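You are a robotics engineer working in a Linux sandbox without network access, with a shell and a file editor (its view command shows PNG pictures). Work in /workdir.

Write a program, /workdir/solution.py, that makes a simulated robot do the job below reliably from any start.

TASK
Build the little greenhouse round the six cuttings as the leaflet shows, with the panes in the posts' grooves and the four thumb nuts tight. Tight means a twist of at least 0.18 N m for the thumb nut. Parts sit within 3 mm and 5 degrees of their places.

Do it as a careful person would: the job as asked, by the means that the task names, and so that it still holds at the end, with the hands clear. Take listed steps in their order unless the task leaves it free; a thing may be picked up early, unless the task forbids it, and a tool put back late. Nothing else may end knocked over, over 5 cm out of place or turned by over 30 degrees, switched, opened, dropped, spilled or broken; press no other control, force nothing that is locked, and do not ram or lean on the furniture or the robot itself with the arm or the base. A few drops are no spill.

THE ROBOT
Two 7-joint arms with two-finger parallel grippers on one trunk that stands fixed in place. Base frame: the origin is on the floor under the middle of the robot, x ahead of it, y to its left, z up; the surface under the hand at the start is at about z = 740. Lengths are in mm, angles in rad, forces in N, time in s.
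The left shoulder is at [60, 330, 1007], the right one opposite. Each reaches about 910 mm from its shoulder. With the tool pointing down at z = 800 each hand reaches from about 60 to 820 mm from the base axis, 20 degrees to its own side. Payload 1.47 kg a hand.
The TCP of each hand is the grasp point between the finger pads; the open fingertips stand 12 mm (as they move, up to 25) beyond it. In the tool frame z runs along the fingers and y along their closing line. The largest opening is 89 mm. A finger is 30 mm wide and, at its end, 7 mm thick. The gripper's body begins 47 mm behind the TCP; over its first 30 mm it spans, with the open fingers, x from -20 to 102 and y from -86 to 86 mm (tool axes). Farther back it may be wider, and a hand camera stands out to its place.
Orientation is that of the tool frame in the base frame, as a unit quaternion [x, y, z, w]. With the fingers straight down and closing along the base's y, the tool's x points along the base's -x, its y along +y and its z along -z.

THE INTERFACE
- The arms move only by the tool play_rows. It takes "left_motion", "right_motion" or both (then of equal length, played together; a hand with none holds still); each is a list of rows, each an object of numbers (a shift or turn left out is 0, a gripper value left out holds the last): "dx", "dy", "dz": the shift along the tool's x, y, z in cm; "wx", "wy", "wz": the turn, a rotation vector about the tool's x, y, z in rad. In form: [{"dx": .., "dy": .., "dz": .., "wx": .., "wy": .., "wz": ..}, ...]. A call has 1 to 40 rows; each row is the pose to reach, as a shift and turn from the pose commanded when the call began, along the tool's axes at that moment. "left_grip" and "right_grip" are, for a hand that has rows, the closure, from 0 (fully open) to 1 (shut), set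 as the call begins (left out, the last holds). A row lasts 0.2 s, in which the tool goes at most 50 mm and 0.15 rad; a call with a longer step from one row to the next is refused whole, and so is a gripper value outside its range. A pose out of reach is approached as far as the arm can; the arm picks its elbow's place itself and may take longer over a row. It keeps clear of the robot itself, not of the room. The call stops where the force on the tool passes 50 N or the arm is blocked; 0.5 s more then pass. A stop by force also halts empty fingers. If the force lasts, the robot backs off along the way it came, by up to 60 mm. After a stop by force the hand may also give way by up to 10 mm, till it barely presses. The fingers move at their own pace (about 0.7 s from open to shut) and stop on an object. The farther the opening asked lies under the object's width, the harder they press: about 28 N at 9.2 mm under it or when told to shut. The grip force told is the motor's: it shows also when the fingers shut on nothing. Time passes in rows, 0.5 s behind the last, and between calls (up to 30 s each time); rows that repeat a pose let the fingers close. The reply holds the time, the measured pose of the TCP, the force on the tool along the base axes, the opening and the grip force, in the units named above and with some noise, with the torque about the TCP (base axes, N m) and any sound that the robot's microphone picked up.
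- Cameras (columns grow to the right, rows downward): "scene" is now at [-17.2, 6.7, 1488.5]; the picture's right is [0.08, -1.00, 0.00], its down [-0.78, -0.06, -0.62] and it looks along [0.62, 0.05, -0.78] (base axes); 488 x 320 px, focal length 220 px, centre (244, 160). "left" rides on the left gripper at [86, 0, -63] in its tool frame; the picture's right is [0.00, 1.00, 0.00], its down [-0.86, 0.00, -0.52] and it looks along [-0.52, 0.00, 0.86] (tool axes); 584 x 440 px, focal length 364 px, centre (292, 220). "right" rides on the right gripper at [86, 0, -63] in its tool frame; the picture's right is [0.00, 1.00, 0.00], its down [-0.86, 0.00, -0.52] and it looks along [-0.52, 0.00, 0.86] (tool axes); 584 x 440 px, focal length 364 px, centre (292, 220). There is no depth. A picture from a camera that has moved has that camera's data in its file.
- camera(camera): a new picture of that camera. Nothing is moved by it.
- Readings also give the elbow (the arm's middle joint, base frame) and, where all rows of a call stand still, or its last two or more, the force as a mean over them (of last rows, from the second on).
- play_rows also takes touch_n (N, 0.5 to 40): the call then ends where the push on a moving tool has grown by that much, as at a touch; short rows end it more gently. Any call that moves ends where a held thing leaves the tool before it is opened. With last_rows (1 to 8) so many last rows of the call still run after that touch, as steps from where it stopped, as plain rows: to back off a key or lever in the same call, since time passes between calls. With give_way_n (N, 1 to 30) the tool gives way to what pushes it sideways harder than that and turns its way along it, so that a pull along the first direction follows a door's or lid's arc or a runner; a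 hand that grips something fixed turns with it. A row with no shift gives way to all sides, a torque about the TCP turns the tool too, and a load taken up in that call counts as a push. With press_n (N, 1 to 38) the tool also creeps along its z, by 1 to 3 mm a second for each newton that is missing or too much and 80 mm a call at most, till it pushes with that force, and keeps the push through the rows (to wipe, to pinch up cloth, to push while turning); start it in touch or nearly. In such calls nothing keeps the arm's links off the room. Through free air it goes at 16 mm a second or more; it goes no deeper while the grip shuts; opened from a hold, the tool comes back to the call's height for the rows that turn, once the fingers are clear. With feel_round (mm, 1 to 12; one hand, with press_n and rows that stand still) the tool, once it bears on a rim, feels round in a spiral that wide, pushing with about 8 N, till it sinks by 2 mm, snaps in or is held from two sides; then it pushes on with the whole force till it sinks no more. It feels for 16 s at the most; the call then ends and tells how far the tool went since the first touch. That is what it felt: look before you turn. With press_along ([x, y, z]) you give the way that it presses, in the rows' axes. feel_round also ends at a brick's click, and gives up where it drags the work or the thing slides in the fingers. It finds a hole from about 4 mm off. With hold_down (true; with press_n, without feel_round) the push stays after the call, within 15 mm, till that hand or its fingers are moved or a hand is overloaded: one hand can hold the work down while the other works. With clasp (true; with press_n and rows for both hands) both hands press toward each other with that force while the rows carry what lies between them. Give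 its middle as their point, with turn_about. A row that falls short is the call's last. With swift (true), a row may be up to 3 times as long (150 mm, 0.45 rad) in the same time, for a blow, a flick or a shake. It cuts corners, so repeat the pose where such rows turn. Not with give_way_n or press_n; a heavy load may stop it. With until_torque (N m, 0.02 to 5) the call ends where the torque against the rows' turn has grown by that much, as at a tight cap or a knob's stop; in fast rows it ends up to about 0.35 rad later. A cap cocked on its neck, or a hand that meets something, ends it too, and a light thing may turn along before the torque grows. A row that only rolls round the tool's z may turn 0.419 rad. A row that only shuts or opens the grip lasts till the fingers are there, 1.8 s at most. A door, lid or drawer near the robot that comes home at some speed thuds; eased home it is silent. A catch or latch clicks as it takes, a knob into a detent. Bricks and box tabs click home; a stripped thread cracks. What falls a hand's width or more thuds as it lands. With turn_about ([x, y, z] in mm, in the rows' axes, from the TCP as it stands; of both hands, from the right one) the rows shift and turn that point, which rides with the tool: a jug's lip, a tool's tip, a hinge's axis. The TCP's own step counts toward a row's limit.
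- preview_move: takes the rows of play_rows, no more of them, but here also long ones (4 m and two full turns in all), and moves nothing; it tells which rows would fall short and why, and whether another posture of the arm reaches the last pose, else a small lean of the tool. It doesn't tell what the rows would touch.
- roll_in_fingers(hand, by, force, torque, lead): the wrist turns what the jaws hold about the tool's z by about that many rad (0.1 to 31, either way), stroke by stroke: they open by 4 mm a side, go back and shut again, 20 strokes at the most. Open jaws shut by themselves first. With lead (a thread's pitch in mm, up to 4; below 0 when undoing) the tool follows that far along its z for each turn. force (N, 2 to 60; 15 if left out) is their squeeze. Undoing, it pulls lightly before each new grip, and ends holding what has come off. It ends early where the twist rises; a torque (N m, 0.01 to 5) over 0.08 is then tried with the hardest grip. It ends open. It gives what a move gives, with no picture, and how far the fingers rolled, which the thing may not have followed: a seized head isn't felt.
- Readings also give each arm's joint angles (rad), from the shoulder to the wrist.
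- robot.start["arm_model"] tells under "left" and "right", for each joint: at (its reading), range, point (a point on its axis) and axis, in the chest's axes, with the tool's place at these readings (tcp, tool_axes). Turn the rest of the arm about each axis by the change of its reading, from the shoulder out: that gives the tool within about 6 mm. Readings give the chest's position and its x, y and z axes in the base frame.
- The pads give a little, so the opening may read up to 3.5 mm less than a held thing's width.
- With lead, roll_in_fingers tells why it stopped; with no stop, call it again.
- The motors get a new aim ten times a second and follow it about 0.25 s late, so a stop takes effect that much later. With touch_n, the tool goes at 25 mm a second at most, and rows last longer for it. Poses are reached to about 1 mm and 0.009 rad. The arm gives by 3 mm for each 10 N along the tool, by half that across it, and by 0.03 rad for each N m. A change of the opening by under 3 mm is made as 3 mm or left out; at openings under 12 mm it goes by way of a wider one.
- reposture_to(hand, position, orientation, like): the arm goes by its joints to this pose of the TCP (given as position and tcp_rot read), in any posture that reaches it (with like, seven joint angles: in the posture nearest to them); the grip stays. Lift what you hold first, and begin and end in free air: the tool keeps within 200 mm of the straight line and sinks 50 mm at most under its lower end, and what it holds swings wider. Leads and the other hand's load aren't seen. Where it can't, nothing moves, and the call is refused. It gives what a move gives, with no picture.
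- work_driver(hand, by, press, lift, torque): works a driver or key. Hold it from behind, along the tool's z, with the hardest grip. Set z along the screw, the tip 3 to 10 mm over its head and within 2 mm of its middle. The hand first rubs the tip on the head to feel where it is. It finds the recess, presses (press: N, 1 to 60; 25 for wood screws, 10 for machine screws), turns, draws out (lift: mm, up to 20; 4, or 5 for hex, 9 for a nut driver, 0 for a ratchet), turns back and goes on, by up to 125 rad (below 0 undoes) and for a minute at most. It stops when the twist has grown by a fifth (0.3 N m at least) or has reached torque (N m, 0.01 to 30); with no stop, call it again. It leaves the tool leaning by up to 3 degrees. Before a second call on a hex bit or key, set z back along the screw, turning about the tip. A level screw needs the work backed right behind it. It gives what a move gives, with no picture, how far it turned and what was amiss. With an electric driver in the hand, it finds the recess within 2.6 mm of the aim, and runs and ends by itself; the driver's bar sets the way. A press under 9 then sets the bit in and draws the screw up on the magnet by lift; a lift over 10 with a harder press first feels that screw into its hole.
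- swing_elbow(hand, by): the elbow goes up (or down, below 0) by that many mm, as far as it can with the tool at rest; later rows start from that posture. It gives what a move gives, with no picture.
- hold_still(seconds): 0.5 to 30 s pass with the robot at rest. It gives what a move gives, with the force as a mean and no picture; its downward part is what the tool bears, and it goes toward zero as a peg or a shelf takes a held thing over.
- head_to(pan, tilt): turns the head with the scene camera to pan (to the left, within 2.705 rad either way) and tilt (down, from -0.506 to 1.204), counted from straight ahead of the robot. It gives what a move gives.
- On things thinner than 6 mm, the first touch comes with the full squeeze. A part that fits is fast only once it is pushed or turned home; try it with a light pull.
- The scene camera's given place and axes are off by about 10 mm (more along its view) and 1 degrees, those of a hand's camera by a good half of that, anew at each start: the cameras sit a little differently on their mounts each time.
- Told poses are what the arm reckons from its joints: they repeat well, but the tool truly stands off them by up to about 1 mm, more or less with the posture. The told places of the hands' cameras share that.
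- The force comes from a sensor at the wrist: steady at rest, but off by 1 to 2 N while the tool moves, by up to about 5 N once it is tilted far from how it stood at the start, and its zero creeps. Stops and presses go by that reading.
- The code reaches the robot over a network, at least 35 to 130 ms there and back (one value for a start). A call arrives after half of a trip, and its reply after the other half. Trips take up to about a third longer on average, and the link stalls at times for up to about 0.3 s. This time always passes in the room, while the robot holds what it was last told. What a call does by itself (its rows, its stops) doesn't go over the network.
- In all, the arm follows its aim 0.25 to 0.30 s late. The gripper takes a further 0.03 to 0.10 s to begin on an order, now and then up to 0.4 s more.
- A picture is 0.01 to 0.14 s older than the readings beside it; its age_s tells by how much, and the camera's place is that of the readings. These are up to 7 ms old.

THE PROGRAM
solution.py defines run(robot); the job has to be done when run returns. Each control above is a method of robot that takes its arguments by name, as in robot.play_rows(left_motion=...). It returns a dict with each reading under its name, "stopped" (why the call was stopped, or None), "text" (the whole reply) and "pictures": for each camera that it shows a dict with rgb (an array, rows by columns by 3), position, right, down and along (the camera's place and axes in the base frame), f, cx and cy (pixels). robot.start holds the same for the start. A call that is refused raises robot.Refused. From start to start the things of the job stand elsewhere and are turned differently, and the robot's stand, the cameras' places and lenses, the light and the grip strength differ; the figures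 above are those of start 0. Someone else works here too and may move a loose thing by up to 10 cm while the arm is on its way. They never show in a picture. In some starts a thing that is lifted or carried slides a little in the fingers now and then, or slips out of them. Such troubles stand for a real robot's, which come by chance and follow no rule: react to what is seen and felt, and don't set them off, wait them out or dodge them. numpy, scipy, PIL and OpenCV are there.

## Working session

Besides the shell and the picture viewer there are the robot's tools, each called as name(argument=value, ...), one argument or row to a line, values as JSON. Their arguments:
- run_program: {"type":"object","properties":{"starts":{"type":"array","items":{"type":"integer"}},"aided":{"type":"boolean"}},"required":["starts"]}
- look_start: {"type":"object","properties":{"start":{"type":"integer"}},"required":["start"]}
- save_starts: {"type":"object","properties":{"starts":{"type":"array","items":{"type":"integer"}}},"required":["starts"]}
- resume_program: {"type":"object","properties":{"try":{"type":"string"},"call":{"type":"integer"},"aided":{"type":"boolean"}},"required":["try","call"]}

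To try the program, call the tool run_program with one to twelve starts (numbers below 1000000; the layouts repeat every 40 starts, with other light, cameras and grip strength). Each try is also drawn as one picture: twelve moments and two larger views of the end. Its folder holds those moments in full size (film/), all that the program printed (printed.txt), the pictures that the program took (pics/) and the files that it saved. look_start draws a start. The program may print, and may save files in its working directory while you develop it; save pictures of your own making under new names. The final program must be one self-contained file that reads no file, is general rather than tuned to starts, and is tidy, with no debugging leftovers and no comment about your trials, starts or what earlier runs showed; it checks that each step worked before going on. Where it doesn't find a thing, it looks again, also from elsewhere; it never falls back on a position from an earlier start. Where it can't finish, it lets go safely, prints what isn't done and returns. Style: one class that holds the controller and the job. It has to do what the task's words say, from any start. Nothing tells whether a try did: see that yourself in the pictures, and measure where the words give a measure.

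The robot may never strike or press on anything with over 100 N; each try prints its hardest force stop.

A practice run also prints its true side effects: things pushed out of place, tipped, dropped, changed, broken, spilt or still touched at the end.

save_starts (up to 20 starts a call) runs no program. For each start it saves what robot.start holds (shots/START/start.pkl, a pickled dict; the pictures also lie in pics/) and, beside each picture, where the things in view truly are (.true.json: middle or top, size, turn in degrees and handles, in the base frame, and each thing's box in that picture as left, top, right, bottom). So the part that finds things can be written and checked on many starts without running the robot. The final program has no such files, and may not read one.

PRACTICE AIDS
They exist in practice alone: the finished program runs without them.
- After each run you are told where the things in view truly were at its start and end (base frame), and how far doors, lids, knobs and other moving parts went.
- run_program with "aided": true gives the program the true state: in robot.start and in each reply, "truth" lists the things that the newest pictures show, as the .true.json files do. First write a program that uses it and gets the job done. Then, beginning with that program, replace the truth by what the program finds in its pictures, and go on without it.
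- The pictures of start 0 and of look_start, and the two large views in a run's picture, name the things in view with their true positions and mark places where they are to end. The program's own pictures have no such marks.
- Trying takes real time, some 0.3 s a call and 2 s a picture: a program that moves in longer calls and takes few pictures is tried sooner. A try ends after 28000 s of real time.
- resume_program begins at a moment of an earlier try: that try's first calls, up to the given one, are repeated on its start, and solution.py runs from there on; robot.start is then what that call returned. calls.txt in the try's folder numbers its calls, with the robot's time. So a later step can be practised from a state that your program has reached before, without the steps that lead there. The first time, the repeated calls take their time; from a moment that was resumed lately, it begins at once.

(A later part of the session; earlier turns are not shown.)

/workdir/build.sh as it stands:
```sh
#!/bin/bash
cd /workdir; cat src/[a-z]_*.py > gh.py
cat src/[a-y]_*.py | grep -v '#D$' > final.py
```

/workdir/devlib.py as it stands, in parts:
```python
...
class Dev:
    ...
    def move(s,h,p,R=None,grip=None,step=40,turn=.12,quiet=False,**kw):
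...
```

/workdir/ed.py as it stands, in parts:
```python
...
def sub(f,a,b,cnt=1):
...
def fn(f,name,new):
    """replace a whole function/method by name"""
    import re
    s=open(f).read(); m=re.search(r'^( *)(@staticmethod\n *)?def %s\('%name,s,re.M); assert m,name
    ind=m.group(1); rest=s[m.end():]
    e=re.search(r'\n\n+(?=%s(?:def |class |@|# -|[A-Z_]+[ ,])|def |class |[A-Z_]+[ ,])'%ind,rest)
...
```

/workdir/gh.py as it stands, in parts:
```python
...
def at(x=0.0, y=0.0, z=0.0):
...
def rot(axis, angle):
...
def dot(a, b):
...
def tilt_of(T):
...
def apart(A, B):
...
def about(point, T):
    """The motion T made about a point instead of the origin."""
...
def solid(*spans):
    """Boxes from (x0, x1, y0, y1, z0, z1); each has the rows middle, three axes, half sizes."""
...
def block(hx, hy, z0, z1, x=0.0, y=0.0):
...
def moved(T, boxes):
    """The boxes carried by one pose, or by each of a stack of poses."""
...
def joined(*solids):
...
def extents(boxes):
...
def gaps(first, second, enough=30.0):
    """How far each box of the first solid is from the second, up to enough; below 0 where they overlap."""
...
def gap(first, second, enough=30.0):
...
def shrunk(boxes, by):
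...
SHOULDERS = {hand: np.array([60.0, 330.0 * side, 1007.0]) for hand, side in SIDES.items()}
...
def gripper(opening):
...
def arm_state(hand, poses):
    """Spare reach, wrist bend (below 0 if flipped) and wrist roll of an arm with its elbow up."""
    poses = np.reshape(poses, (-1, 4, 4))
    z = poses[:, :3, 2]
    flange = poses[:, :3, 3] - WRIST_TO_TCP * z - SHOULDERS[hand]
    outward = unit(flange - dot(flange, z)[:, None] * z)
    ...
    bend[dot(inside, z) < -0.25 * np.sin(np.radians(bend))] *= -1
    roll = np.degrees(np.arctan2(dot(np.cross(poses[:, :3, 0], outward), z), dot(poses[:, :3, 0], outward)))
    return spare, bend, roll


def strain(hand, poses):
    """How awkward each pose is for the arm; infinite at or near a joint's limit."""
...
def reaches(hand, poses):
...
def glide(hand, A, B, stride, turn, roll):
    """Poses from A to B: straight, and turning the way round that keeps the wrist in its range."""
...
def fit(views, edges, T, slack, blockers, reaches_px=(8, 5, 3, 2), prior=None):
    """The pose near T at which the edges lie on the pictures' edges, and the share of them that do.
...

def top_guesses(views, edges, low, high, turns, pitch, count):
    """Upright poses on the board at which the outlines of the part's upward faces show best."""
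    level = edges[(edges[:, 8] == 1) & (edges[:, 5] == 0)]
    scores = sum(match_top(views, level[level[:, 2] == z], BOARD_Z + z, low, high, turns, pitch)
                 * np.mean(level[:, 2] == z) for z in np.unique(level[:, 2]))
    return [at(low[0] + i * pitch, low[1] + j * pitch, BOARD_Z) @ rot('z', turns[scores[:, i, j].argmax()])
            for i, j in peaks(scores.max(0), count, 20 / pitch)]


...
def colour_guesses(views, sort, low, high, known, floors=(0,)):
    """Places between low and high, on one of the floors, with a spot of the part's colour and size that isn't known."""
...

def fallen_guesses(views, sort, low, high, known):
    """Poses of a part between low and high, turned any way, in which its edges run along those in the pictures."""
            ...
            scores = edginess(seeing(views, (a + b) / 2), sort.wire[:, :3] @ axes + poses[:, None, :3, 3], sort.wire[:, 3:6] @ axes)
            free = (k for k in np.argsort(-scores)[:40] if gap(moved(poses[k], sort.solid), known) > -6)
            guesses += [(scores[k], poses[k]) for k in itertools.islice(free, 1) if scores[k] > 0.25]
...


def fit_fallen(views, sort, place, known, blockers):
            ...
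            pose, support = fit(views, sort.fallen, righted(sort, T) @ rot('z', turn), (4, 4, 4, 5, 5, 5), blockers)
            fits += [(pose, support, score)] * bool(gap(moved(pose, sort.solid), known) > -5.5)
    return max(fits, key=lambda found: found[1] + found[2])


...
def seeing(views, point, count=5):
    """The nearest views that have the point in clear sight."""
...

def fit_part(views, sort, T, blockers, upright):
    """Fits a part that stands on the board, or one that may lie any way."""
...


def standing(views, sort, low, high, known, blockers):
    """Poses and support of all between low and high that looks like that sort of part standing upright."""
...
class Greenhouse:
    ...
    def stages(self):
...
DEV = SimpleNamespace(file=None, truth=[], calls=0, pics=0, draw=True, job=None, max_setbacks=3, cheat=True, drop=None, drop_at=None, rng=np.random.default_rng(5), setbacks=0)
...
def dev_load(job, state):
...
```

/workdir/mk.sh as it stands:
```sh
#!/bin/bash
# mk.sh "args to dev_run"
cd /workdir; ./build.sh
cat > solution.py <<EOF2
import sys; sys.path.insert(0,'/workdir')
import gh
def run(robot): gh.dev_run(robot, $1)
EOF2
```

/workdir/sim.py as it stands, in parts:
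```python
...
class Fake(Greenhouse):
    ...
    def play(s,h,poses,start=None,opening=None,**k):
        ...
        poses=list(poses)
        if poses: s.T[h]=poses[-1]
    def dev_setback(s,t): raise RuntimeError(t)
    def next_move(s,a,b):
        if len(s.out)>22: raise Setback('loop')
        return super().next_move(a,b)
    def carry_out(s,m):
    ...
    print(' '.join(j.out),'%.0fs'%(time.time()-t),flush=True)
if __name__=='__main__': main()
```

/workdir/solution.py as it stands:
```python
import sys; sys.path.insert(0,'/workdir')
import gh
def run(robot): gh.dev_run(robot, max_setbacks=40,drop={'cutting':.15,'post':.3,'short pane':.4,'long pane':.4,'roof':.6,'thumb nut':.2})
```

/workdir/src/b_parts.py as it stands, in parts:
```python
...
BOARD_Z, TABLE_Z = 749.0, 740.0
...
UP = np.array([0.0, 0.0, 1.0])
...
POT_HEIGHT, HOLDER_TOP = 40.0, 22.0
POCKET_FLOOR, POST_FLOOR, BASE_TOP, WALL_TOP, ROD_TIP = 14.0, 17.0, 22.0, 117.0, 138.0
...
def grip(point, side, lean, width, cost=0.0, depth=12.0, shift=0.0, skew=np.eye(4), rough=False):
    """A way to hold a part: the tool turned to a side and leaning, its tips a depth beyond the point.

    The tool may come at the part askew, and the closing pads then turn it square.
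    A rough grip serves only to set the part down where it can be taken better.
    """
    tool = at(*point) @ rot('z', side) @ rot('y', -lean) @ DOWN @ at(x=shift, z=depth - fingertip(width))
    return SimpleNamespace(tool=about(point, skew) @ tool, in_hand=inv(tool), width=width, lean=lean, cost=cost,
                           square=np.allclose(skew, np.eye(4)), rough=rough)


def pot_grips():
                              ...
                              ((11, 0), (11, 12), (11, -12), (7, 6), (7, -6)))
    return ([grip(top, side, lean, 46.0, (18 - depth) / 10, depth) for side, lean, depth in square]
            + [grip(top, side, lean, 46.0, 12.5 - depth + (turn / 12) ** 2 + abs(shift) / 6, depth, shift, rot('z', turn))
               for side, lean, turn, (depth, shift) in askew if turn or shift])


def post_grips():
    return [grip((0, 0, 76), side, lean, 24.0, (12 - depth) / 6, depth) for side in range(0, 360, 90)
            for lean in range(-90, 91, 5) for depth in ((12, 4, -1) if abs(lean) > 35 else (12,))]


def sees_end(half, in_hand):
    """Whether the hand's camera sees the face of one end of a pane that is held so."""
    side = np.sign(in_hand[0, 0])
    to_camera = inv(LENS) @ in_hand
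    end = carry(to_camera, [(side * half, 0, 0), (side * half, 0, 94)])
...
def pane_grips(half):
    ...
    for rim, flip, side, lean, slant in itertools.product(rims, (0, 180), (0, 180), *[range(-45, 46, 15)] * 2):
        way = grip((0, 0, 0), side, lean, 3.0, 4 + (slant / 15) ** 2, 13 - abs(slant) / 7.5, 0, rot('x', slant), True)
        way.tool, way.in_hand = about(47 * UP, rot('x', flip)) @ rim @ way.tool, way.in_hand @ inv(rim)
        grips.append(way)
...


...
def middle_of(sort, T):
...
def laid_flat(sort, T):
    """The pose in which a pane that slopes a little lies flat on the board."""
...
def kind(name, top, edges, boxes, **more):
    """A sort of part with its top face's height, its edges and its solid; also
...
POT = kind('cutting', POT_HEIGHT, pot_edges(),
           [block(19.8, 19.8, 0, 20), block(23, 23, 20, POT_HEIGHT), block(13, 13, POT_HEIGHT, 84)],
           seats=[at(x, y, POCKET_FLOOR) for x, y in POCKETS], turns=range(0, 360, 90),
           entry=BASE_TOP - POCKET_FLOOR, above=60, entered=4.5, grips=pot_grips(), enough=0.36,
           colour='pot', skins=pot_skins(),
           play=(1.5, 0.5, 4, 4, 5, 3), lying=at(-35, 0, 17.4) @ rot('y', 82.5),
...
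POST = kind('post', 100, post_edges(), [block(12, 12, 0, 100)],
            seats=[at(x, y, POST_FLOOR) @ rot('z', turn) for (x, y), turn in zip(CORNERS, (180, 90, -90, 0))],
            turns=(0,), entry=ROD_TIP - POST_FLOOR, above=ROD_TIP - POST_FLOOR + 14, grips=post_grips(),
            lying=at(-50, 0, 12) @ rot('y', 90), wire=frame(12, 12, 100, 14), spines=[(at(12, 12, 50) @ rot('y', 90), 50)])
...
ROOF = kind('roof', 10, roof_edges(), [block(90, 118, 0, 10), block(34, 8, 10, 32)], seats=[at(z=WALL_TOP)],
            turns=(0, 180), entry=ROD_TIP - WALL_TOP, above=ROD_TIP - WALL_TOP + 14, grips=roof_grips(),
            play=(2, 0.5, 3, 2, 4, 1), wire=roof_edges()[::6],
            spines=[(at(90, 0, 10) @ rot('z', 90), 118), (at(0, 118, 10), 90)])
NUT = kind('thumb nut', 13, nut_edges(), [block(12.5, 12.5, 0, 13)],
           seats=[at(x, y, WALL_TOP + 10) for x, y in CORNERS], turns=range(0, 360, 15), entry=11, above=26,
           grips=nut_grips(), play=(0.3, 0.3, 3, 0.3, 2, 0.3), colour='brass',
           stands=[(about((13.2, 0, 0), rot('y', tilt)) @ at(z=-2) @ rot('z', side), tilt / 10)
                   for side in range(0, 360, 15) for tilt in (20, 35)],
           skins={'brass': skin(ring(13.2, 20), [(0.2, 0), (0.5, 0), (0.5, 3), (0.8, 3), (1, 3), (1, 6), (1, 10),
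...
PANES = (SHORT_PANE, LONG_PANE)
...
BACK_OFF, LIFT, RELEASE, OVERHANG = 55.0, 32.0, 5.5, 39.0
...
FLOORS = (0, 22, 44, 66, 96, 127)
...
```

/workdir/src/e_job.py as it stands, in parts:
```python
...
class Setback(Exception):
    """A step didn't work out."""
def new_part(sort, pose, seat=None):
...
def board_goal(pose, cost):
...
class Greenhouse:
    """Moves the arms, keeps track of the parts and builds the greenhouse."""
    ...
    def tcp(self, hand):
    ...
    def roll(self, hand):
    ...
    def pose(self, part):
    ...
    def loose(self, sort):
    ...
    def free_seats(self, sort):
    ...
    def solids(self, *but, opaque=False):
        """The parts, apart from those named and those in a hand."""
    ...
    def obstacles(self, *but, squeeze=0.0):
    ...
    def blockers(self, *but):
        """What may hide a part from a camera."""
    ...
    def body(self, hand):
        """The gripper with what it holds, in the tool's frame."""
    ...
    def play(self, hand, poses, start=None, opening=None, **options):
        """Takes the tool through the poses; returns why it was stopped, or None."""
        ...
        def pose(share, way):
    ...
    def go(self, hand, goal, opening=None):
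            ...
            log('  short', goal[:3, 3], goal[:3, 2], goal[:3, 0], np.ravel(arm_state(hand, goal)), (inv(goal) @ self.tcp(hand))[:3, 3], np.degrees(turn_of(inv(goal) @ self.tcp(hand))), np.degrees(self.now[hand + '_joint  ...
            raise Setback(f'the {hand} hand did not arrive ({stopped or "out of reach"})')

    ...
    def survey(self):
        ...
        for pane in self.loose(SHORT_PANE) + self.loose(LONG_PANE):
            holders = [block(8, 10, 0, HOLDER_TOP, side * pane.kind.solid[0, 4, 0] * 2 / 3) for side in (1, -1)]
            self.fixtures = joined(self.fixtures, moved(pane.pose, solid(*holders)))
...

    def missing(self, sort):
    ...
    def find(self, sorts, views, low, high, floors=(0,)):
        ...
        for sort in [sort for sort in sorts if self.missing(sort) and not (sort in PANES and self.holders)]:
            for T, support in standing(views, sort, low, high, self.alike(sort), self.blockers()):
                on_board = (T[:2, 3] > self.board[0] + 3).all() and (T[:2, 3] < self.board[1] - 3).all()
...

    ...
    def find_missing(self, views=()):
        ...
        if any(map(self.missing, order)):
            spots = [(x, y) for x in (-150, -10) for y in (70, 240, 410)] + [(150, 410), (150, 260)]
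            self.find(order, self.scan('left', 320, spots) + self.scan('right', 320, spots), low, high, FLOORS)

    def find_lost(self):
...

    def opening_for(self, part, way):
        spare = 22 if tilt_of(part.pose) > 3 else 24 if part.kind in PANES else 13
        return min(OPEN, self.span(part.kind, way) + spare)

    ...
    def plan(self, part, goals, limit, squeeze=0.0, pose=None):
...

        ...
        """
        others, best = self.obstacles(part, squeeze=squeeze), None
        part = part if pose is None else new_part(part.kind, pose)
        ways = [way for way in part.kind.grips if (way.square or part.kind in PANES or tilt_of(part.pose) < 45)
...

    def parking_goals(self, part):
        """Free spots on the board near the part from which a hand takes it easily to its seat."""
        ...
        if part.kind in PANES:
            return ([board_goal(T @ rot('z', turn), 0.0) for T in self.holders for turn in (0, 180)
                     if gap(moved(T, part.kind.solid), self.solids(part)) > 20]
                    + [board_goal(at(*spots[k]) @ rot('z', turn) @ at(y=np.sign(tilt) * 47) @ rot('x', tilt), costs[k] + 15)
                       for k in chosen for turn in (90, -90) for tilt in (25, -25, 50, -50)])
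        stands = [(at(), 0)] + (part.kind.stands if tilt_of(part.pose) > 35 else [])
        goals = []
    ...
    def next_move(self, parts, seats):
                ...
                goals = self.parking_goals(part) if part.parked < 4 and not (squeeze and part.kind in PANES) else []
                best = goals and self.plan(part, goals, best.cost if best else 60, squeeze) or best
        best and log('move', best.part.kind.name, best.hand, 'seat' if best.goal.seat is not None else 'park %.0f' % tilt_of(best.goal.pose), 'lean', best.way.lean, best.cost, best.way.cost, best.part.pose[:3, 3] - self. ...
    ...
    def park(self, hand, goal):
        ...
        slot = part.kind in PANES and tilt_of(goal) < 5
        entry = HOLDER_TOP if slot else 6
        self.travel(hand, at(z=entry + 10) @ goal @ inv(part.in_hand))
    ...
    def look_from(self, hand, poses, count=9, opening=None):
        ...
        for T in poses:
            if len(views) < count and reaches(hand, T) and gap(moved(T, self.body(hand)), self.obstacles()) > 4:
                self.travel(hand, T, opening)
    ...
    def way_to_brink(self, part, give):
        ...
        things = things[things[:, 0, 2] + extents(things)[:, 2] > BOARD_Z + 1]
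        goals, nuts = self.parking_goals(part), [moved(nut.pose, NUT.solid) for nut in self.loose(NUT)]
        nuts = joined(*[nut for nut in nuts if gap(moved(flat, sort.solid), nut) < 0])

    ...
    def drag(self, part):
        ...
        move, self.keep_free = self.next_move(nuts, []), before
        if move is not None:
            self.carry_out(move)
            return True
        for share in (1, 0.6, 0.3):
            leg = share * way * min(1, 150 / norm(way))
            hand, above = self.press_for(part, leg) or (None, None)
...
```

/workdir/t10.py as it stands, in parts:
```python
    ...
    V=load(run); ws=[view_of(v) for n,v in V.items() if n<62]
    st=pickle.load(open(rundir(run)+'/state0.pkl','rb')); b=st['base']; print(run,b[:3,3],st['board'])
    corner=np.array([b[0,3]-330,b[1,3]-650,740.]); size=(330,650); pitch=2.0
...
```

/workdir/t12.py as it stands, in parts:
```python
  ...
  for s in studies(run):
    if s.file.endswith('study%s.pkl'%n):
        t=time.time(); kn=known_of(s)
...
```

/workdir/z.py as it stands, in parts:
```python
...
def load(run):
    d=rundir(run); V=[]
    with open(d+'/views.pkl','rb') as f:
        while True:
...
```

```bash
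cd /workdir && python3 - <<'E'
from ed import *
# self collision
sub(A,'''    roll = np.degrees(np.arctan2(dot(np.cross(poses[:, :3, 0], outward), z), dot(poses[:, :3, 0], outward)))
    return spare, bend, roll''','''    roll = np.degrees(np.arctan2(dot(np.cross(poses[:, :3, 0], outward), z), dot(poses[:, :3, 0], outward)))
    aloof = np.minimum(norm(flange[:, :2] + (0, 2 * SHOULDERS[hand][1]), axis=1) - 215, flange[:, 0] - 20)
    return np.where(aloof < 40, np.minimum(spare, aloof), spare), bend, roll''')
sub(A,'''    """Spare reach, wrist bend (below 0 if flipped) and wrist roll of an arm with its elbow up."""''',
'''    """Spare reach, wrist bend (below 0 if flipped) and wrist roll of an arm with its elbow up.

    The spare reach also runs out where the wrist comes near the trunk or the other shoulder.
    """''')
# retrace
sub(J,'''            raise Setback(f'the {hand} hand did not arrive ({stopped or "out of reach"})')''',
'''            if poses:
                passed = int(np.argmin([apart(T, self.tcp(hand)) for T in poses]))
                self.play(hand, glide(hand, self.tcp(hand), poses[max(0, passed - 2)], 20, 4, self.roll(hand)))
            raise Setback(f'the {hand} hand did not arrive ({stopped or "out of reach"})')''')
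sub(J,'''            if len(views) < count and reaches(hand, T) and gap(moved(T, self.body(hand)), self.obstacles()) > 4:''',
'''            if len(views) < count and self.effort(hand, T[None])[0] - strain(hand, T)[0] < 8 and reaches(hand, T) and gap(moved(T, self.body(hand)), self.obstacles()) > 4:''')
sub(J,'''            if len(views) < count and self.effort(hand, T[None])[0] - strain(hand, T)[0] < 8 and reaches(hand, T) and gap(moved(T, self.body(hand)), self.obstacles()) > 4:''',
'''            within = reaches(hand, T) and self.mishaps(hand, T[None])[0] < 8
            if within and len(views) < count and gap(moved(T, self.body(hand)), self.obstacles()) > 4:''')
fn(J,'effort','''    def mishaps(self, hand, poses):
        """For each pose, the weight of the hand's failures in poses like it."""
        costs = np.zeros(len(poses))
        for T, weight in self.failed[hand]:
            alike = np.einsum('ij,nij->n', T[:3, :3], poses[:, :3, :3]) > 1 + 2 * np.cos(np.radians(4 * weight))
            costs += weight * (alike & (norm(poses[:, :3, 3] - T[:3, 3], axis=1) < 20 * weight))
        return costs

    def effort(self, hand, poses):
        return strain(hand, poses) + self.mishaps(hand, poses)
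''')
# posts on other floors
sub(C,'def top_guesses(views, edges, low, high, turns, pitch, count):\n    """Upright poses on the board at','def top_guesses(views, edges, low, high, turns, pitch, count, floor=BOARD_Z):\n    """Upright poses on a floor at')
sub(C,'level[level[:, 2] == z], BOARD_Z + z, low','level[level[:, 2] == z], floor + z, low')
sub(C,"return [at(low[0] + i * pitch, low[1] + j * pitch, BOARD_Z) @ rot('z', turns","return [at(low[0] + i * pitch, low[1] + j * pitch, floor) @ rot('z', turns")
fn(C,'fit_part','')
fn(C,'standing','''def standing(views, sort, low, high, known, blockers, strayed):
    """Poses and support of all between low and high that looks like that sort of part standing upright.

    It stands on the board, but a post that has strayed may also stand on the roof or the base.
    """
    count = len(sort.seats) + 4
    if sort is POT or sort is NUT:
        guesses = []
        for place in colour_guesses(views, sort, low, high, known):
            near, turns = seeing(views, place), range(0, 90, 6) if sort is POT else [0]
            guesses += [T for T in top_guesses(near, sort.signs, place[:2] - 45, place[:2] + 45, turns, 1.0, 2)
                        if norm(T[:2, 3] - place[:2]) < 20]
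    elif sort is POST:
        guesses = [T @ rot('z', turn) for floor in ((0, ROOF.top, BASE_TOP) if strayed else (0,))
                   for T in top_guesses(views, sort.signs, low, high, range(0, 90, 8), 1.0, count, BOARD_Z + floor)
                   for turn in range(0, 360, 90)]
    else:
        guesses = top_guesses(views, sort.signs, low, high, range(0, 180, 2), 2.0, count)
    fits = [fit(seeing(views, middle_of(sort, T)), sort.signs, T, (6, 6, 0.7, 0.3, 0.3, 10), blockers, (5, 3, 2))
            for T in guesses]
    return sorted(fits, key=lambda found: -found[1])
''')
sub(J,"standing(views, sort, low, high, self.alike(sort), self.blockers()):","standing(views, sort, low, high, self.alike(sort), self.blockers(), len(floors) > 1):")
sub(C,"if gap(moved(poses[k], sort.solid), known) > -6)","if gap(moved(poses[k], core(sort)), known) > -6)")
sub(C,"bool(gap(moved(pose, sort.solid), known) > -5.5)","bool(gap(moved(pose, core(sort)), known) > -5.5)")
sub(C,"def fallen_guesses(",'''def core(sort):
    """The part's solid without the ends of its long sides."""
    return shrunk(sort.solid, 12 * (sort.solid[:, 4:] > 30))


def fallen_guesses(''')
# post grips
fn(B,'post_grips','''def post_grips():
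    grips = [grip((0, 0, 76), side, lean, 24.0, (12 - depth) / 6, depth) for side in range(0, 360, 90)
             for lean in range(-90, 91, 5) for depth in ((12, 4, -1) if abs(lean) > 35 else (12,))]
    grips += [grip((0, 0, 52), side, lean, 24.0, 2 + (12 - depth) / 6, depth, rough=True) for side in range(0, 360, 90)
              for lean in (45, 60, 75, 90, -45, -60, -75, -90) for depth in (12, 4)]
    flip = about(50 * UP, rot('z', 90) @ rot('x', 180))
    return grips + [SimpleNamespace(**{**vars(way), 'tool': flip @ way.tool, 'cost': way.cost + 2, 'rough': True})
                    for way in grips if abs(way.lean) > 35]
''')
# jittered second scans
sub(J,'''            spots = [(x, y) for x in (-150, -10) for y in (70, 240, 410)] + [(150, 410), (150, 260)]
''','''            spots = [(x, y) for x in (-150, -10) for y in (70, 240, 410)] + [(150, 410), (150, 260)]
            spots = spots + self.random.uniform(-30, 30, 2)
''')
E
grep -n "fit_part" src/*.py; ./build.sh; cat > t14.py <<'E'
from z import *
import sys,time
def job_at(s):
    d=s.file.rsplit('/',1)[0]; n=int(s.file.split('study')[1][:-4]); rec=None
    with open(d+'/views.pkl','rb') as f:
        while True:
            try: r=pickle.load(f)
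            except EOFError: break
            if r['n']<=n: rec=r
    j=Greenhouse(SimpleNamespace(start={})); dev_load(j,d+'/state0.pkl'); j.base=rec['base']; j.parts=[]
    for k,T,seated in rec['parts']:
        p=new_part(KIND[k],T); j.parts.append(p)
        if seated: p.seat=min(p.kind.seats,key=lambda q:apart(j.base@q,T))
    DEV.truth=s.truth; return j
if __name__=='__main__':
  for pat in sys.argv[1:]:
    run,n=pat.split(':')
    for s in studies(run):
      if s.file.endswith('study%s.pkl'%n):
        j=job_at(s); t=time.time(); print(s.tag, j.missing(s.sort))
        j.look_round=lambda *a: s.views; j.dev_study=lambda *a:0
        j.find([s.sort],s.views,s.place[:2]-170,s.place[:2]+170,FLOORS); print('%.1fs'%(time.time()-t),j.missing(s.sort))
        if not j.missing(s.sort):
            p=j.parts[-1]; m=j.next_move([p],j.free_seats(s.sort)); print('  move',m and m.cost,'%.1fs'%(time.time()-t))
            if s.sort in PANES: f=j.way_to_brink(p,0); print('  drag',f and f[0], f and j.press_for(p,f[0]*min(1,150/norm(f[0]))) is not None)
E
python3 t14.py '045*:748' '045*:759' '045*:293' '045*:537'
```

```text
252:748 1
 study long pane 5 [224.48 -294.18 28.72] 0.61 0.68
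 add long pane True [271.99 -293.34 26.65] 88.90 err [0.7 0.3 0.6] yaw 0 tilt 89/90
4.8s 0
  move None 5.0s
  drag None None
252:759 1
 study long pane 5 [225.32 -294.49 26.82] 0.63 0.68
 add long pane True [272.09 -293.43 26.55] 88.60 err [0.8 0.2 0.7] yaw 0 tilt 89/90
4.8s 0
  move None 4.9s
  drag None None
249:293 1
 standing post 0.74 True
 add post True [40.81 221.37 11.39] 0.23 err [0.6 -0.4 0.3] yaw 0 tilt 0/0
4.1s 0
move post left seat lean 0 0.85 0.00 [40.81 221.37 11.39] 0.23 [-75.57 -102.58 18.06]
  move 0.8544514743070142 4.2s
249:537 1
 study post 5 [73.57 159.11 30.8] 0.68 0.48
 add post True [100.15 202.31 24.31] 83.26 err [1. 0.1 0.2] yaw -0 tilt 83/83
6.7s 0
move post left park 0 lean 60 18.84 4.00 [100.15 202.31 24.31] 83.26 [12.29 -195.51 0.96]
  move 18.842346160438844 11.8s
```

```bash
cd /workdir && cat > t15.py <<'E'
from t14 import *
s=[s for s in studies('045*252') if s.file.endswith('748.pkl')][0]
j=job_at(s); j.look_round=lambda *a: s.views; j.dev_study=lambda *a:0
j.find([s.sort],s.views,s.place[:2]-170,s.place[:2]+170,FLOORS); p=j.parts[-1]
print(p.pose); others=j.obstacles(p); goals=j.parking_goals(p); print(len(goals))
tools=p.pose@np.array([w.tool for w in p.kind.grips]); c=j.effort('right',tools); print(np.isfinite(c).sum())
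R=[(j.room_to_take('right',p,p.kind.grips[k],others),k) for k in np.nonzero(np.isfinite(c))[0]]
print(sorted(R)[-5:])
for k in np.argsort(c)[:12]:
    w=p.kind.grips[k]; T=tools[k]; wide=gripper(j.opening_for(p,w))
    print(k,c[k],T[:3,3],T[:3,2],gap(moved(T,wide),others),gap(moved(T,wide),moved(p.pose,p.kind.solid)),reaches('right',[T @ at(z=-BACK_OFF), at(z=LIFT) @ T]))
print([(round(b,1)) for b in gaps(j.fixtures,moved(p.pose,p.kind.solid),30)])
E
python3 t15.py
```

```text
 study long pane 5 [224.48 -294.18 28.72] 0.61 0.68
 add long pane True [271.99 -293.34 26.65] 88.90 err [0.7 0.3 0.6] yaw 0 tilt 89/90
[[   0.03    0.02   -1.    882.68]
 [  -1.      0.     -0.02 -328.55]
 [   0.      1.      0.02  775.66]
 [   0.      0.      0.      1.  ]]
56
168
[(0, np.int64(4675)), (0, np.int64(4676)), (0, np.int64(4681)), (0, np.int64(4682)), (0, np.int64(4683))]
3165 4.213677756798633 [ 779.66 -392.97  788.63] [ 0.59  0.51 -0.62] -9.151735173807737 -2.470450522000247 True
3361 4.213677761753104 [ 780.32 -419.46  788.68] [ 0.59  0.51 -0.62] -5.150440828424072 -2.4704505220002684 True
2969 4.213677763730605 [ 778.99 -366.48  788.58] [ 0.59  0.51 -0.62] 2.6765150893211 -2.470450522000343 True
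2773 4.2136778384233144 [ 778.33 -339.98  788.53] [ 0.59  0.51 -0.62] -4.455089531199604 -2.4704505220003217 True
2577 4.213678097002438 [ 777.67 -313.49  788.48] [ 0.59  0.51 -0.62] 2.30044662548136 -2.470450522000304 True
2381 4.2136786758574845 [ 777.   -287.    788.43] [ 0.59  0.51 -0.62] -3.9261716464432137 -2.4704505220002826 True
2185 4.213679723952793 [ 776.34 -260.51  788.38] [ 0.59  0.51 -0.62] -3.7726334095557803 -2.470450522000265 True
2234 4.236552499577965 [ 775.9  -242.83  788.34] [ 0.61 -0.49 -0.62] -31.815191107036426 -2.4704505220003856 True
2430 4.236552523440668 [ 776.56 -269.32  788.39] [ 0.61 -0.49 -0.62] -12.883734890256008 -2.470450522000405 True
2626 4.236552656859965 [ 777.22 -295.81  788.44] [ 0.61 -0.49 -0.62] 1.9718166841484859 -2.470450522000311 True
2822 4.236553019919243 [ 777.89 -322.3   788.49] [ 0.61 -0.49 -0.62] -5.182645930980527 -2.4704505220003306 True
3018 4.236553741309111 [ 778.55 -348.8   788.54] [ 0.61 -0.49 -0.62] 4.9889348334519354 -2.4704505220003483 True
[np.float64(-5.6), np.float64(25.0), np.float64(30.0), np.float64(30.0), np.float64(30.0), np.float64(30.0), np.float64(30.0), np.float64(30.0), np.float64(30.0), np.float64(30.0), np.float64(30.0), np.float64(30.0), np.float64(30.0), np.float64(2.5), np.float64(3.1), np.float64(3.9), np.float64(4.3)]
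```

```bash
cd /workdir && python3 - <<'E'
from ed import *
sub(B,'''        way = grip((0, 0, 0), side, lean, 3.0, 4 + (slant / 15) ** 2, 13 - abs(slant) / 7.5, 0, rot('x', slant), True)
''','''        a, b = np.radians([abs(lean), abs(slant)])
        deepest = 13 - 7.6 * b + 5 * np.sin(a)
        way = grip((0, 0, 0), side, lean, 3.0, 4 + (slant / 15) ** 2, (deepest - 15 * np.sin(a)) / np.cos(a), 0, rot('x', slant), True)
        way.span = max(3.0, 2 * (deepest * np.sin(b) + 4.5) / np.cos(b) - 22)
''')
sub(B,"in_hand=inv(tool), width=width, lean=lean, cost=cost,\n                           square=np.allclose(skew, np.eye(4)), rough=rough)",
      "in_hand=inv(tool), width=width, span=width, lean=lean,\n                           cost=cost, square=np.allclose(skew, np.eye(4)), rough=rough)")
sub(B,'''    return ([grip(top, side, lean, 46.0, (18 - depth) / 10, depth) for side, lean, depth in square]
            + [grip(top, side, lean, 46.0, 12.5 - depth + (turn / 12) ** 2 + abs(shift) / 6, depth, shift, rot('z', turn))
               for side, lean, turn, (depth, shift) in askew if turn or shift])
''','''    grips = [grip(top, side, lean, 46.0, (18 - depth) / 10, depth) for side, lean, depth in square]
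    for side, lean, turn, (depth, shift) in askew:
        if turn or shift:
            grips.append(grip(top, side, lean, 46.0, 12.5 - depth + (turn / 12) ** 2 + abs(shift) / 6, depth, shift, rot('z', turn)))
            grips[-1].span *= np.cos(np.radians(turn)) + abs(np.sin(np.radians(turn)))
    return grips
''')
sub(B,'''    A rough grip serves only''','''    Its span is how wide the part is between the pads as the tool comes at it, and its width how wide once they have shut.
    A rough grip serves only''')
s=open(J).read()
a=s.index("    @staticmethod\n    def span("); b=s.index("    def opening_for(")
s=s[:a]+s[b:]
s=s.replace("self.span(part.kind, way) + spare","way.span + spare")
open(J,'w').write(s)
sub(J,"block(8, 10, 0, HOLDER_TOP, side","block(8, 10, 0, HOLDER_TOP + 3, side")
sub(J,"entry = HOLDER_TOP if slot else 6","entry = HOLDER_TOP + 4 if slot else 6")
E
./build.sh; cat >> t15.py <<'E'
print(j.next_move([p],j.free_seats(p.kind)) is not None)
part=p; self=j; sort=p.kind; low,high=j.board
flat, middle = laid_flat(sort, part.pose), middle_of(sort, part.pose) * (1, 1, 0)
things, brink = self.obstacles(part, *self.loose(NUT)), low[0] + sort.top / 2 - OVERHANG
things = things[things[:, 0, 2] + extents(things)[:, 2] > BOARD_Z + 1]
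for y in range(-50,101,50):
    end=np.array([brink-middle[0],y,0]); 
    sw=moved([at(*shift) @ p.pose for shift in np.linspace((0, 0, 0), end, 2 + int(norm(end) / 8))], sort.solid)
    m=self.plan(part, goals, 50, pose=at(*end) @ flat)
    print(end, gaps(sw,things,5)[:28], gap(moved(at(*end) @ flat, sort.solid), things), m and (m.cost,m.hand,m.way.lean,tilt_of(m.goal.pose)))
E
python3 t15.py | tail -24 | cut -c1-250
```

```text
 [   0.      1.      0.02  775.66]
 [   0.      0.      0.      1.  ]]
56
172
[(np.float64(3.1091219396802785), np.int64(3984)), (np.float64(3.109121939680321), np.int64(3745)), (np.float64(3.109121939680321), np.int64(4137)), (np.float64(3.1091219396803353), np.int64(3788)), (np.float64(3.1091219396803744), np.int64(3941))]
3165 4.213677756805375 [ 776.92 -395.36  791.54] [ 0.59  0.51 -0.62] -5.233106792845675 3.0350037150564155 True
3361 4.213677759858212 [ 777.58 -421.85  791.59] [ 0.59  0.51 -0.62] 0.8895812706760537 3.0350037150563978 True
2969 4.2136777667645395 [ 776.26 -368.87  791.49] [ 0.59  0.51 -0.62] 0.31638911135637926 3.035003715056437 True
2773 4.213677856163661 [ 775.59 -342.38  791.44] [ 0.59  0.51 -0.62] -3.4666288570207513 3.035003715056341 True
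2577 4.213678147816912 [ 774.93 -315.88  791.38] [ 0.59  0.51 -0.62] 0.5446481332252056 3.0350037150563622 True
2381 4.213678784468298 [ 774.27 -289.39  791.33] [ 0.59  0.51 -0.62] -1.4231183047098916 3.03500371505638 True
2185 4.213679923273755 [ 773.6  -262.9   791.28] [ 0.59  0.51 -0.62] -1.5196347893477622 3.0350037150564013 True
2234 4.236552499993742 [ 773.04 -240.57  791.24] [ 0.61 -0.49 -0.62] -28.288388324741973 3.0350037150564155 True
2430 4.236552530886197 [ 773.71 -267.06  791.29] [ 0.61 -0.49 -0.62] -12.883734890255994 3.035003715056394 True
2626 4.236552685793256 [ 774.37 -293.55  791.34] [ 0.61 -0.49 -0.62] -1.4231183047098526 3.0350037150563764 True
2822 4.236553090636801 [ 775.03 -320.04  791.39] [ 0.61 -0.49 -0.62] -3.7718320178004774 3.035003715056355 True
3018 4.2365538804778975 [ 775.7  -346.53  791.44] [ 0.61 -0.49 -0.62] 5.703048513870886 3.0350037150563374 True
[np.float64(-5.6), np.float64(25.0), np.float64(30.0), np.float64(30.0), np.float64(30.0), np.float64(30.0), np.float64(30.0), np.float64(30.0), np.float64(30.0), np.float64(30.0), np.float64(30.0), np.float64(30.0), np.float64(30.0), np.float64(2.5)
move long pane right park 0 lean -30 20.14 13.00 [271.99 -293.34 26.65] 88.90 [89.85 -298.88 -0.02]
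True
[-317.6  -50.     0. ] [-5.59  1.72  2.21  2.06  1.91  1.86  1.92  1.98  2.73  2.58  2.43  2.37  2.36  2.38  2.89  2.73  2.58  2.57  2.59  2.69  2.83  2.68  2.53  2.53  2.53  2.93  5.    5.  ] 30.0 (np.float64(17.110725840148), 'right', -30, np.float
[-317.6    0.     0. ] [-5.59  1.87  2.21  2.06  1.9   1.88  1.94  2.07  2.73  2.57  2.42  2.39  2.38  2.58  2.87  2.72  2.6   2.62  2.64  2.87  2.82  2.66  2.58  2.58  2.58  4.91  5.    5.  ] 30.0 (np.float64(17.378980217438716), 'right', -30, np.fl
[-317.6   50.     0. ] [-5.59  1.66  2.22  2.08  1.93  1.88  1.95  2.01  2.78  2.63  2.49  2.42  2.41  2.41  2.97  2.82  2.68  2.65  2.67  2.73  2.95  2.8   2.66  2.64  2.64  2.86  5.    5.  ] 24.35881984913655 (np.float64(17.034032879631038), 'right
[-317.6  100.     0. ] [-5.59  1.46  2.24  2.1   1.96  1.89  1.95  2.01  2.72  2.69  2.55  2.45  2.44  2.44  2.78  2.92  2.78  2.68  2.7   2.72  2.93  2.93  2.79  2.69  2.69  2.69  3.83  5.  ] -3.006734219921153 (np.float64(16.961390390867777), 'righ
```

```bash
cd /workdir && python3 - <<'E'
from ed import *
sub(J,'''            if move is not None:
                return self.carry_out(move)
            if parts and parts[0].kind in PANES and self.drag(parts[0]):
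                return None
''','''            if parts and parts[0].kind in PANES and not (move and tilt_of(move.goal.pose) < 5) and self.drag(parts[0]):
                return None
            if move is not None:
                return self.carry_out(move)
''')
sub(J,'''        goals, nuts = self.parking_goals(part), [moved(nut.pose, NUT.solid) for nut in self.loose(NUT)]
''','''        goals, nuts = self.holder_goals(part), [moved(nut.pose, NUT.solid) for nut in self.loose(NUT)]
''')
sub(J,'''            return ([board_goal(T @ rot('z', turn), 0.0) for T in self.holders for turn in (0, 180)
                     if gap(moved(T, part.kind.solid), self.solids(part)) > 20]
                    + [board_goal(at(*spots[k]) @ rot('z', turn) @ at(y=np.sign(tilt) * 47) @ rot('x', tilt), costs[k] + 15)
                       for k in chosen for turn in (90, -90) for tilt in (25, -25, 50, -50)])
''','''            return self.holder_goals(part) + [
                board_goal(at(*spots[k]) @ rot('z', turn) @ at(y=np.sign(tilt) * 47) @ rot('x', tilt), costs[k] + 15)
                for k in chosen for turn in (90, -90) for tilt in (25, -25, 50, -50)]
''')
sub(J,'''    def parking_goals(self, part):''','''    def holder_goals(self, pane):
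        return [board_goal(T @ rot('z', turn), 0.0) for T in self.holders for turn in (0, 180)
                if gap(moved(T, pane.kind.solid), self.solids(pane)) > 20]

    def parking_goals(self, part):''')
sub(J,'''        others, best = self.obstacles(part, squeeze=squeeze), None
''','''        if not goals:
            return None
        others, best = self.obstacles(part, squeeze=squeeze), None
''')
sub(J,"best = goals and self.plan(part, goals, best.cost if best else 60, squeeze) or best","best = self.plan(part, goals, best.cost if best else 60, squeeze) or best")
E
./mk.sh "last=4,max_setbacks=40,drop={'cutting':.1,'post':.4,'short pane':.4,'long pane':.4,'thumb nut':.2}"; (python3 sim.py 0 1 2 3 4 5 6 7 8 9 10 11 12 13 14 15 16 17 18 19 > sim_a.txt 2>&1 &) ; (python3 sim.py 20 21 22 23 24 25 26 27 28 29 30 31 32 33 34 35 36 37 38 39 > sim_b.txt 2>&1 &) ; sleep 560; cat sim_a.txt sim_b.txt | cut -c1-220
```

```text
0 (615,65) drag15 c*0r-50:9 n*0r0:3 Sr0:1 Sr-10:4 Lr0:2 Lr-10:6 Rl0:1 n*0r0:8 52s
1 (715,15) n*0l0:3 drag95 c_r-80:23 c*0l-50:17 n*0r15:11 pr20:3 Sr0:1 Sr15:2 Lr-5~5:3 Lr20~16:23 Rl5:1 n*0l-10:7 51s
2 (715,65) drag115 c*0r-20:7 n*0l45:20 Sr0:1 Sr-10:4 Lr-5~5:4 Lr20~16:22 Rl5:2 41s
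3 (715,15) drag95 c_r-80:23 c*0l-40:12 n*0l0:9 pr20:3 Sr0:1 Sr15:2 Lr-5~5:3 Lr20~16:23 Rl-5:2 n*0r5:4 52s
4 (715,-35) n*0r0:4 drag100 c*10r-55:9 Sr0:1 Sr5:1 Lr0~5:3 Lr-5~16:14 Rl5:1 n*0r5:5 49s
5 (715,-35) n*0r0:3 drag100 c*0r10:2 n*0r10:6 Sr0:1 Sr5:1 Lr0~5:3 Lr-5~16:14 Rl10:2 n*0r5:5 43s
6 (665,115) drag80 c*0r20~12:8 Sr0:1 Sr20:11 Lr5:2 Lr20~5:13 Rl0:1 n*0r0:3 n*0r20:9 38s
7 (665,65) drag65 c*0r0:2 c*0r20~22:12 n*0r5:5 Sr0:1 Sr-10:4 Lr0:2 Lr-10~5:8 Rl0:1 39s
8 (665,-35) drag50 c*0r-50:9 n*0r5:4 Sr0:1 Sr5:1 Lr-5:2 Lr-5~5:4 Rl0:1 n*0r0:4 51s
9 (715,-35) drag100 c*0r-10:2 Sr0:1 Sr5:1 Lr0~5:3 Lr-5~16:14 Rl0:1 n*0r5:5 38s
10 (615,-35) n*0r0:4 Sr0:1 Sr5:1 Lr-5:2 Lr-5:2 Rl0:2 44s
11 (615,65) drag15 n*0r0:3 Sr0:1 Sr-10:4 Lr0:2 Lr-10:6 Rl0:1 41s
20 (565,-85) c*0r-10:2 pr20:3 Sr0:1 Sr0:1 Lr-5:2 Lr-5:2 Rl0:1 41s
21 (665,15) drag45 Sr0:1 Sr15:2 Lr0:2 Lr-10~5:8 Rl0:1 31s
22 (565,115) c*0r20~12:6 Sr0:1 Sl15:3 Lr0:2 Lr-10:4 Rl0:1 34s
23 (565,-35) c*10r-55:9 n*0r0:3 Sr0:1 Sr0:1 Lr-5:2 Lr0:2 Rl0:1 n*0r0:3 52s
24 (715,65) drag115 c*0r-5:6 c*0r-15:8 Sr0:1 Sr-10:4 Lr-5~5:4 Lr20~16:22 Rl15:3 n*0r20:10 n*0r5:4 35s
25 (615,-85) drag25 n*0r0:4 pr-30:5 Sr0:1 Sr0:1 Lr-5:2 Lr0:2 Rl0:1 n*0r-10:6 38s
26 (565,115) c*0r-15:4 n*0r0:3 Sr0:1 Sl15:3 Lr0:2 Lr-10:4 Rl0:1 n*0r0:4 43s
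27 (715,-35) n*0r0:3 drag100 c*0r-50:9 Sr0:1 Sr5:1 Lr0~5:3 Lr-5~16:14 Rl10:2 n*0r5:5 51s
28 (565,65) c_r-80:14 c*10l-50:9 Sr0:1 Sr15:2 Lr0:2 Lr-5:3 Rl0:1 FAIL no hand can take the next part 57s
29 (665,-35) drag50 c*0r35~22:16 Sr0:1 Sr5:1 Lr-5:2 Lr-5~5:4 Rl0:1 n*0l0:7 39s
30 (615,-35) c*10r-55:9 n*0l0:3 n*0r0:3 n*0r0:3 Sr0:1 Sr5:1 Lr-5:2 Lr-5:2 Rl0:1 n*0r0:3 57s
31 (565,15) n*0r0:3 Sr0:1 Sr5:1 Lr-5:2 Lr-5:3 Rl0:1 45s
```

```bash
cd /workdir && sleep 330; grep -c . sim_a.txt sim_b.txt; grep -h "FAIL\|HIT" sim_a.txt sim_b.txt; cat > t16.py <<'E'
import sim,gh
from gh import *
j=sim.Fake(28)
try:
    for st in j.stages()[1:-1]: st()
except Exception as e: print(e)
for n in j.loose(NUT): print(n.pose[:3,3]-j.base[:3,3],tilt_of(n.pose),n.parked)
print(len(j.free_seats(NUT)),[s[:3,3] for s in j.free_seats(NUT)])
import pickle; j.random=None
E
python3 t16.py
```

```text
sim_a.txt:20
sim_b.txt:20
28 (565,65) c_r-80:14 c*10l-50:9 Sr0:1 Sr15:2 Lr0:2 Lr-5:3 Rl0:1 FAIL no hand can take the next part 57s
```

```bash
cd /workdir && sed -i 's/^j=sim.Fake(28)/from builtins import print\nj=sim.Fake(28)/' t16.py && python3 t16.py; grep -h "" sim_a.txt sim_b.txt | sed -n '13,20p;33,40p' | cut -c1-170
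```

```text
no hand can take the next part
[-206.43  341.     -0.35] 59.00000000000001 0
1 [array([-75., 103., 127.])]
12 (715,-35) drag100 Sr0:1 Sr5:1 Lr0~5:3 Lr-5~16:14 Rl5:1 n*0r0:7 n*0r10:7 43s
13 (665,15) drag45 c*0r-55:16 Sr0:1 Sr15:2 Lr0:2 Lr-10~5:8 Rl0:1 32s
14 (565,-85) n*0r0:3 pr20:3 Sr0:1 Sr0:1 Lr-5:2 Lr-5:2 Rl0:1 n*19l30:10 33s
15 (665,115) drag80 c*0r20~12:9 n*0r0:7 Sr0:1 Sr20:11 Lr5:2 Lr20~5:13 Rl0:1 n*0r0:3 n*0r0:3 35s
16 (615,15) c_r-80:17 c*0l40:11 Sr0:1 Sr15:2 Lr0:2 Lr-10:4 Rl0:1 n*0r0:4 51s
17 (665,115) n*0l0:3 drag80 c*0l30~12:8 c*0r30~12:12 n*0r0:3 Sr0:1 Sr20:11 Lr5:2 Lr20~5:13 Rl0:1 40s
18 (715,65) drag115 c_r-80:19 c*0l-50:14 c*0r30~30:25 n*0l0:4 Sr0:1 Sr-10:4 Lr-5~5:4 Lr20~16:22 Rl5:1 n*0r5:4 48s
19 (615,115) drag30 c*10r-60:9 Sr0:1 Sl-10~5:5 Lr0:2 Lr20:11 Rl0:1 n*0r0:3 n*0r0:3 45s
32 (565,-35) n*0r0:3 Sr0:1 Sr0:1 Lr-5:2 Lr0:2 Rl-5:1 51s
33 (565,15) c*0r-15:4 c*0r-10:3 n*0r0:3 Sr0:1 Sr5:1 Lr-5:2 Lr-5:3 Rl0:1 37s
34 (615,115) n*0l0:4 drag30 n*0r0:4 Sr0:1 Sl-10~5:5 Lr0:2 Lr20:11 Rl0:1 n*0r0:3 35s
35 (665,65) drag65 c*0r-20:3 c*0r20:9 n*0l0:3 Sr0:1 Sr-10:4 Lr0:2 Lr-10~5:8 Rl0:1 33s
36 (565,65) c_r-80:14 c*10l-50:9 c_r-80:14 c*10l-50:9 Sr0:1 Sr15:2 Lr0:2 Lr-5:3 Rl0:1 91s
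37 (665,65) drag65 c*0r-55:11 c_r-80:16 c*0l-50:11 n*0r5:5 n*0l0:6 Sr0:1 Sr-10:4 Lr0:2 Lr-10~5:8 Rl-5:2 n*0l0:4 72s
38 (565,-35) Sr0:1 Sr0:1 Lr-5:2 Lr0:2 Rl0:1 n*0r0:3 37s
39 (715,-85) drag125 c*10r-50:8 Sr0:1 Sr0:1 Lr-5~5:4 Lr0~16:13 Rl0:1 n*0r0:4 38s
```

```bash
cd /workdir && cat >> t16.py <<'E'
n=j.loose(NUT)[0]; others=j.obstacles(n)
tools=n.pose@np.array([w.tool for w in NUT.grips])
for h in SIDES:
  c=j.effort(h,tools); ks=np.nonzero(np.isfinite(c))[0]
  R=sorted([(j.room_to_take(h,n,NUT.grips[k],others),k) for k in ks])[-6:]
  print(h,len(ks),[(round(r,1),NUT.grips[k].lean,round(c[k],1),tools[k][:3,2]) for r,k in R])
ok=[k for k in range(len(tools)) if gap(moved(tools[k],gripper(j.opening_for(n,NUT.grips[k]))),joined(others,moved(n.pose,NUT.solid)),8)>=1]
for k in ok[:400:12]: print(NUT.grips[k].lean,tools[k][:3,2],np.ravel(arm_state('left',tools[k])),np.ravel(arm_state('right',tools[k])))
E
python3 t16.py; git log --oneline 2>/dev/null | head -3; ls *.txt
```

```text
no hand can take the next part
[-206.43  341.     -0.35] 59.00000000000001 0
1 [array([-75., 103., 127.])]
left 420 [(0, 45, np.float64(18.9), array([ 0.96, -0.18,  0.22])), (0, 45, np.float64(19.1), array([ 0.96, -0.18,  0.22])), (0, 45, np.float64(19.2), array([ 0.96, -0.18,  0.22])), (0, 45, np.float64(19.0), array([ 0.96, -0.18,  0.22])), (0, 45, np.float64(19.1), array([ 0.96, -0.18,  0.22])), (0, 45, np.float64(18.8), array([ 0.96, -0.18,  0.22]))]
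right 8 [(0, 45, np.float64(2.4), array([ 0.29,  0.35, -0.89])), (0, 45, np.float64(2.1), array([ 0.29,  0.35, -0.89])), (0, -45, np.float64(2.6), array([ 0.29,  0.35, -0.89])), (0, -45, np.float64(2.6), array([ 0.29,  0.35, -0.89])), (0, -45, np.float64(2.7), array([ 0.29,  0.35, -0.89])), (0, -45, np.float64(2.4), array([ 0.29,  0.35, -0.89]))]
0 [ 0.86  0.   -0.52] [ 531.98  -57.84 -179.04] [-113.48   73.98 -105.  ]
30 [ 1.    0.   -0.02] [ -0.13  95.11 144.05] [-136.45   87.98 -119.74]
-30 [ 0.48  0.   -0.87] [ 524.93   -9.43 -170.67] [-35.38  70.59 -85.6 ]
-45 [ 0.24  0.   -0.97] [476.27   6.37 -91.57] [-47.66  73.39 -75.5 ]
-30 [ 0.49 -0.13 -0.86] [ 513.61  -15.72 -118.72] [-65.14  79.19 -73.18]
30 [ 0.49  0.13 -0.86] [532.42  -6.62 -25.66] [-50.82  58.44  79.29]
45 [ 0.25  0.18 -0.95] [505.51  -7.69 -81.01] [-0.3  58.18 93.17]
20 [ 0.63  0.   -0.78] [533.98 -21.11  13.5 ] [-70.91  70.61  87.6 ]
30 [ 0.48  0.   -0.87] [532.96  -9.86  10.9 ] [-45.35  70.82  93.56]
45 [ 0.24  0.   -0.97] [473.49   6.48 100.87] [-48.63  73.64 104.79]
-45 [ 0.97 -0.    0.24] [  8.03 104.66 -42.47] [-133.99   96.64   56.1 ]
45 [ 0.25 -0.18 -0.95] [462.05  17.99 118.99] [-95.4   84.85 113.17]
-45 [ 0.25  0.18 -0.95] [502.01  -7.68  96.44] [  0.84  58.81 -86.33]
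sim_a.txt
sim_b.txt
```

```bash
cd /workdir && grep -h "move thumb nut.* 34[01]\.\|move thumb nut.* 33[89]\.\|move thumb nut.* 342\." runs/*_start148/log.txt runs/*_start108/log.txt | cut -c1-200; grep -A25 "move thumb nut.*\[-20.* 34[012]\." runs/027_start148/log.txt | cut -c1-150 | head -30; cat > t17.py <<'E'
import glob,re,numpy as np
from gh import *
import pickle
R=[]
for f in glob.glob('runs/0[2-4]*/views.pkl'):
    with open(f,'rb') as g:
        while True:
            try: r=pickle.load(g)
            except Exception: break
            T=r['tool']; fl=T[:3,3]-247*T[:3,2]; o=SHOULDERS['left' if r['hand']=='right' else 'right']
            R.append((norm((fl-o)[:2]),fl[0],f[5:17],r['n'],r['hand'],fl.round(),T[:3,2].round(2),np.ravel(arm_state(r['hand'],T)).round()))
for r in sorted(R,key=lambda r:r[0])[:10]: print(r)
for r in sorted(R,key=lambda r:r[1])[:6]: print(r)
E
python3 t17.py | sed 's/np.float64//g;s/array//g'
```

```text
802 1690s move thumb nut right park 20 lean 30 11.77 5.00 [-203.93 341.86 -0.2] 59.50 [-172.44 283.54 2.02]
671 1544s move thumb nut right park 20 lean 30 11.94 6.00 [-205.3 339.83 0.48] 59.42 [-173.76 281.65 2.75]
((122.63263519120369), (181.47511755024152), '045_start255', 787, 'right', ([181., 347., 948.]), ([ 0.87,  0.1 , -0.49]), ([-92.,  60., -20.]))
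((138.53601694344837), (195.9357328736134), '023_start148', 807, 'right', ([ 196.,  357., 1036.]), ([ 0.48,  0.15, -0.86]), ([-76.,  54.,  86.]))
((138.63726721705459), (195.3808335810972), '023_start148', 805, 'right', ([ 195.,  360., 1036.]), ([ 0.48,  0.14, -0.86]), ([-76.,  55.,  -4.]))
((140.52679888105683), (200.29250191758837), '027_start148', 673, 'right', ([ 200.,  338., 1035.]), ([ 0.48,  0.21, -0.85]), ([-74.,  46., -13.]))
((142.23612273494177), (202.14787271033296), '023_start148', 204, 'left', ([ 202., -325.,  953.]), ([ 0.74,  0.43, -0.51]), ([-73.,  86., 127.]))
((142.28855483020422), (202.0666084328248), '027_start148', 675, 'right', ([ 202.,  338., 1035.]), ([ 0.48,  0.21, -0.85]), ([-73.,  46.,  78.]))
((163.5741117897379), (220.03068069249494), '035_start163', 520, 'left', ([ 220., -296.,  941.]), ([ 0.71,  0.01, -0.71]), ([-51.,  52.,  23.]))
((164.72887636375816), (220.67550560095097), '023_start148', 810, 'right', ([221., 366., 987.]), ([ 0.48,  0.15, -0.86]), ([-50.,  55.,  89.]))
((164.8223114092007), (220.76579576509562), '023_start148', 812, 'right', ([221., 366., 987.]), ([ 0.48,  0.15, -0.86]), ([-50.,  55.,  89.]))
((167.477258133142), (226.9812347348088), '027_start148', 681, 'right', ([227., 343., 984.]), ([ 0.48,  0.23, -0.84]), ([-48.,  43.,  78.]))
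((122.63263519120369), (181.47511755024152), '045_start255', 787, 'right', ([181., 347., 948.]), ([ 0.87,  0.1 , -0.49]), ([-92.,  60., -20.]))
((189.9557328687899), (186.76315627611208), '024_start148', 206, 'left', ([ 187., -189.,  984.]), ([ 0.79, -0.  , -0.61]), ([-25.,  51., -52.]))
((311.92268853065997), (187.5208846312302), '044_start256', 655, 'right', ([188.,  45., 996.]), ([ 0.67,  0.01, -0.74]), ([326.,  37.,  48.]))
((310.7766792242436), (187.86070625669848), '044_start256', 653, 'right', ([188.,  47., 997.]), ([ 0.67,  0.  , -0.74]), ([324.,  37., -42.]))
((359.15770671462667), (189.5757508637473), '021_start32/', 477, 'right', ([ 190.,   -5., 1167.]), ([ 0.53,  0.12, -0.84]), ([340.,  38., -43.]))
((371.6641451309949), (191.09269598620057), '022_start106', 67, 'right', ([ 191.,  -18., 1091.]), ([ 0.57,  0.06, -0.82]), ([376.,  32., -58.]))
```

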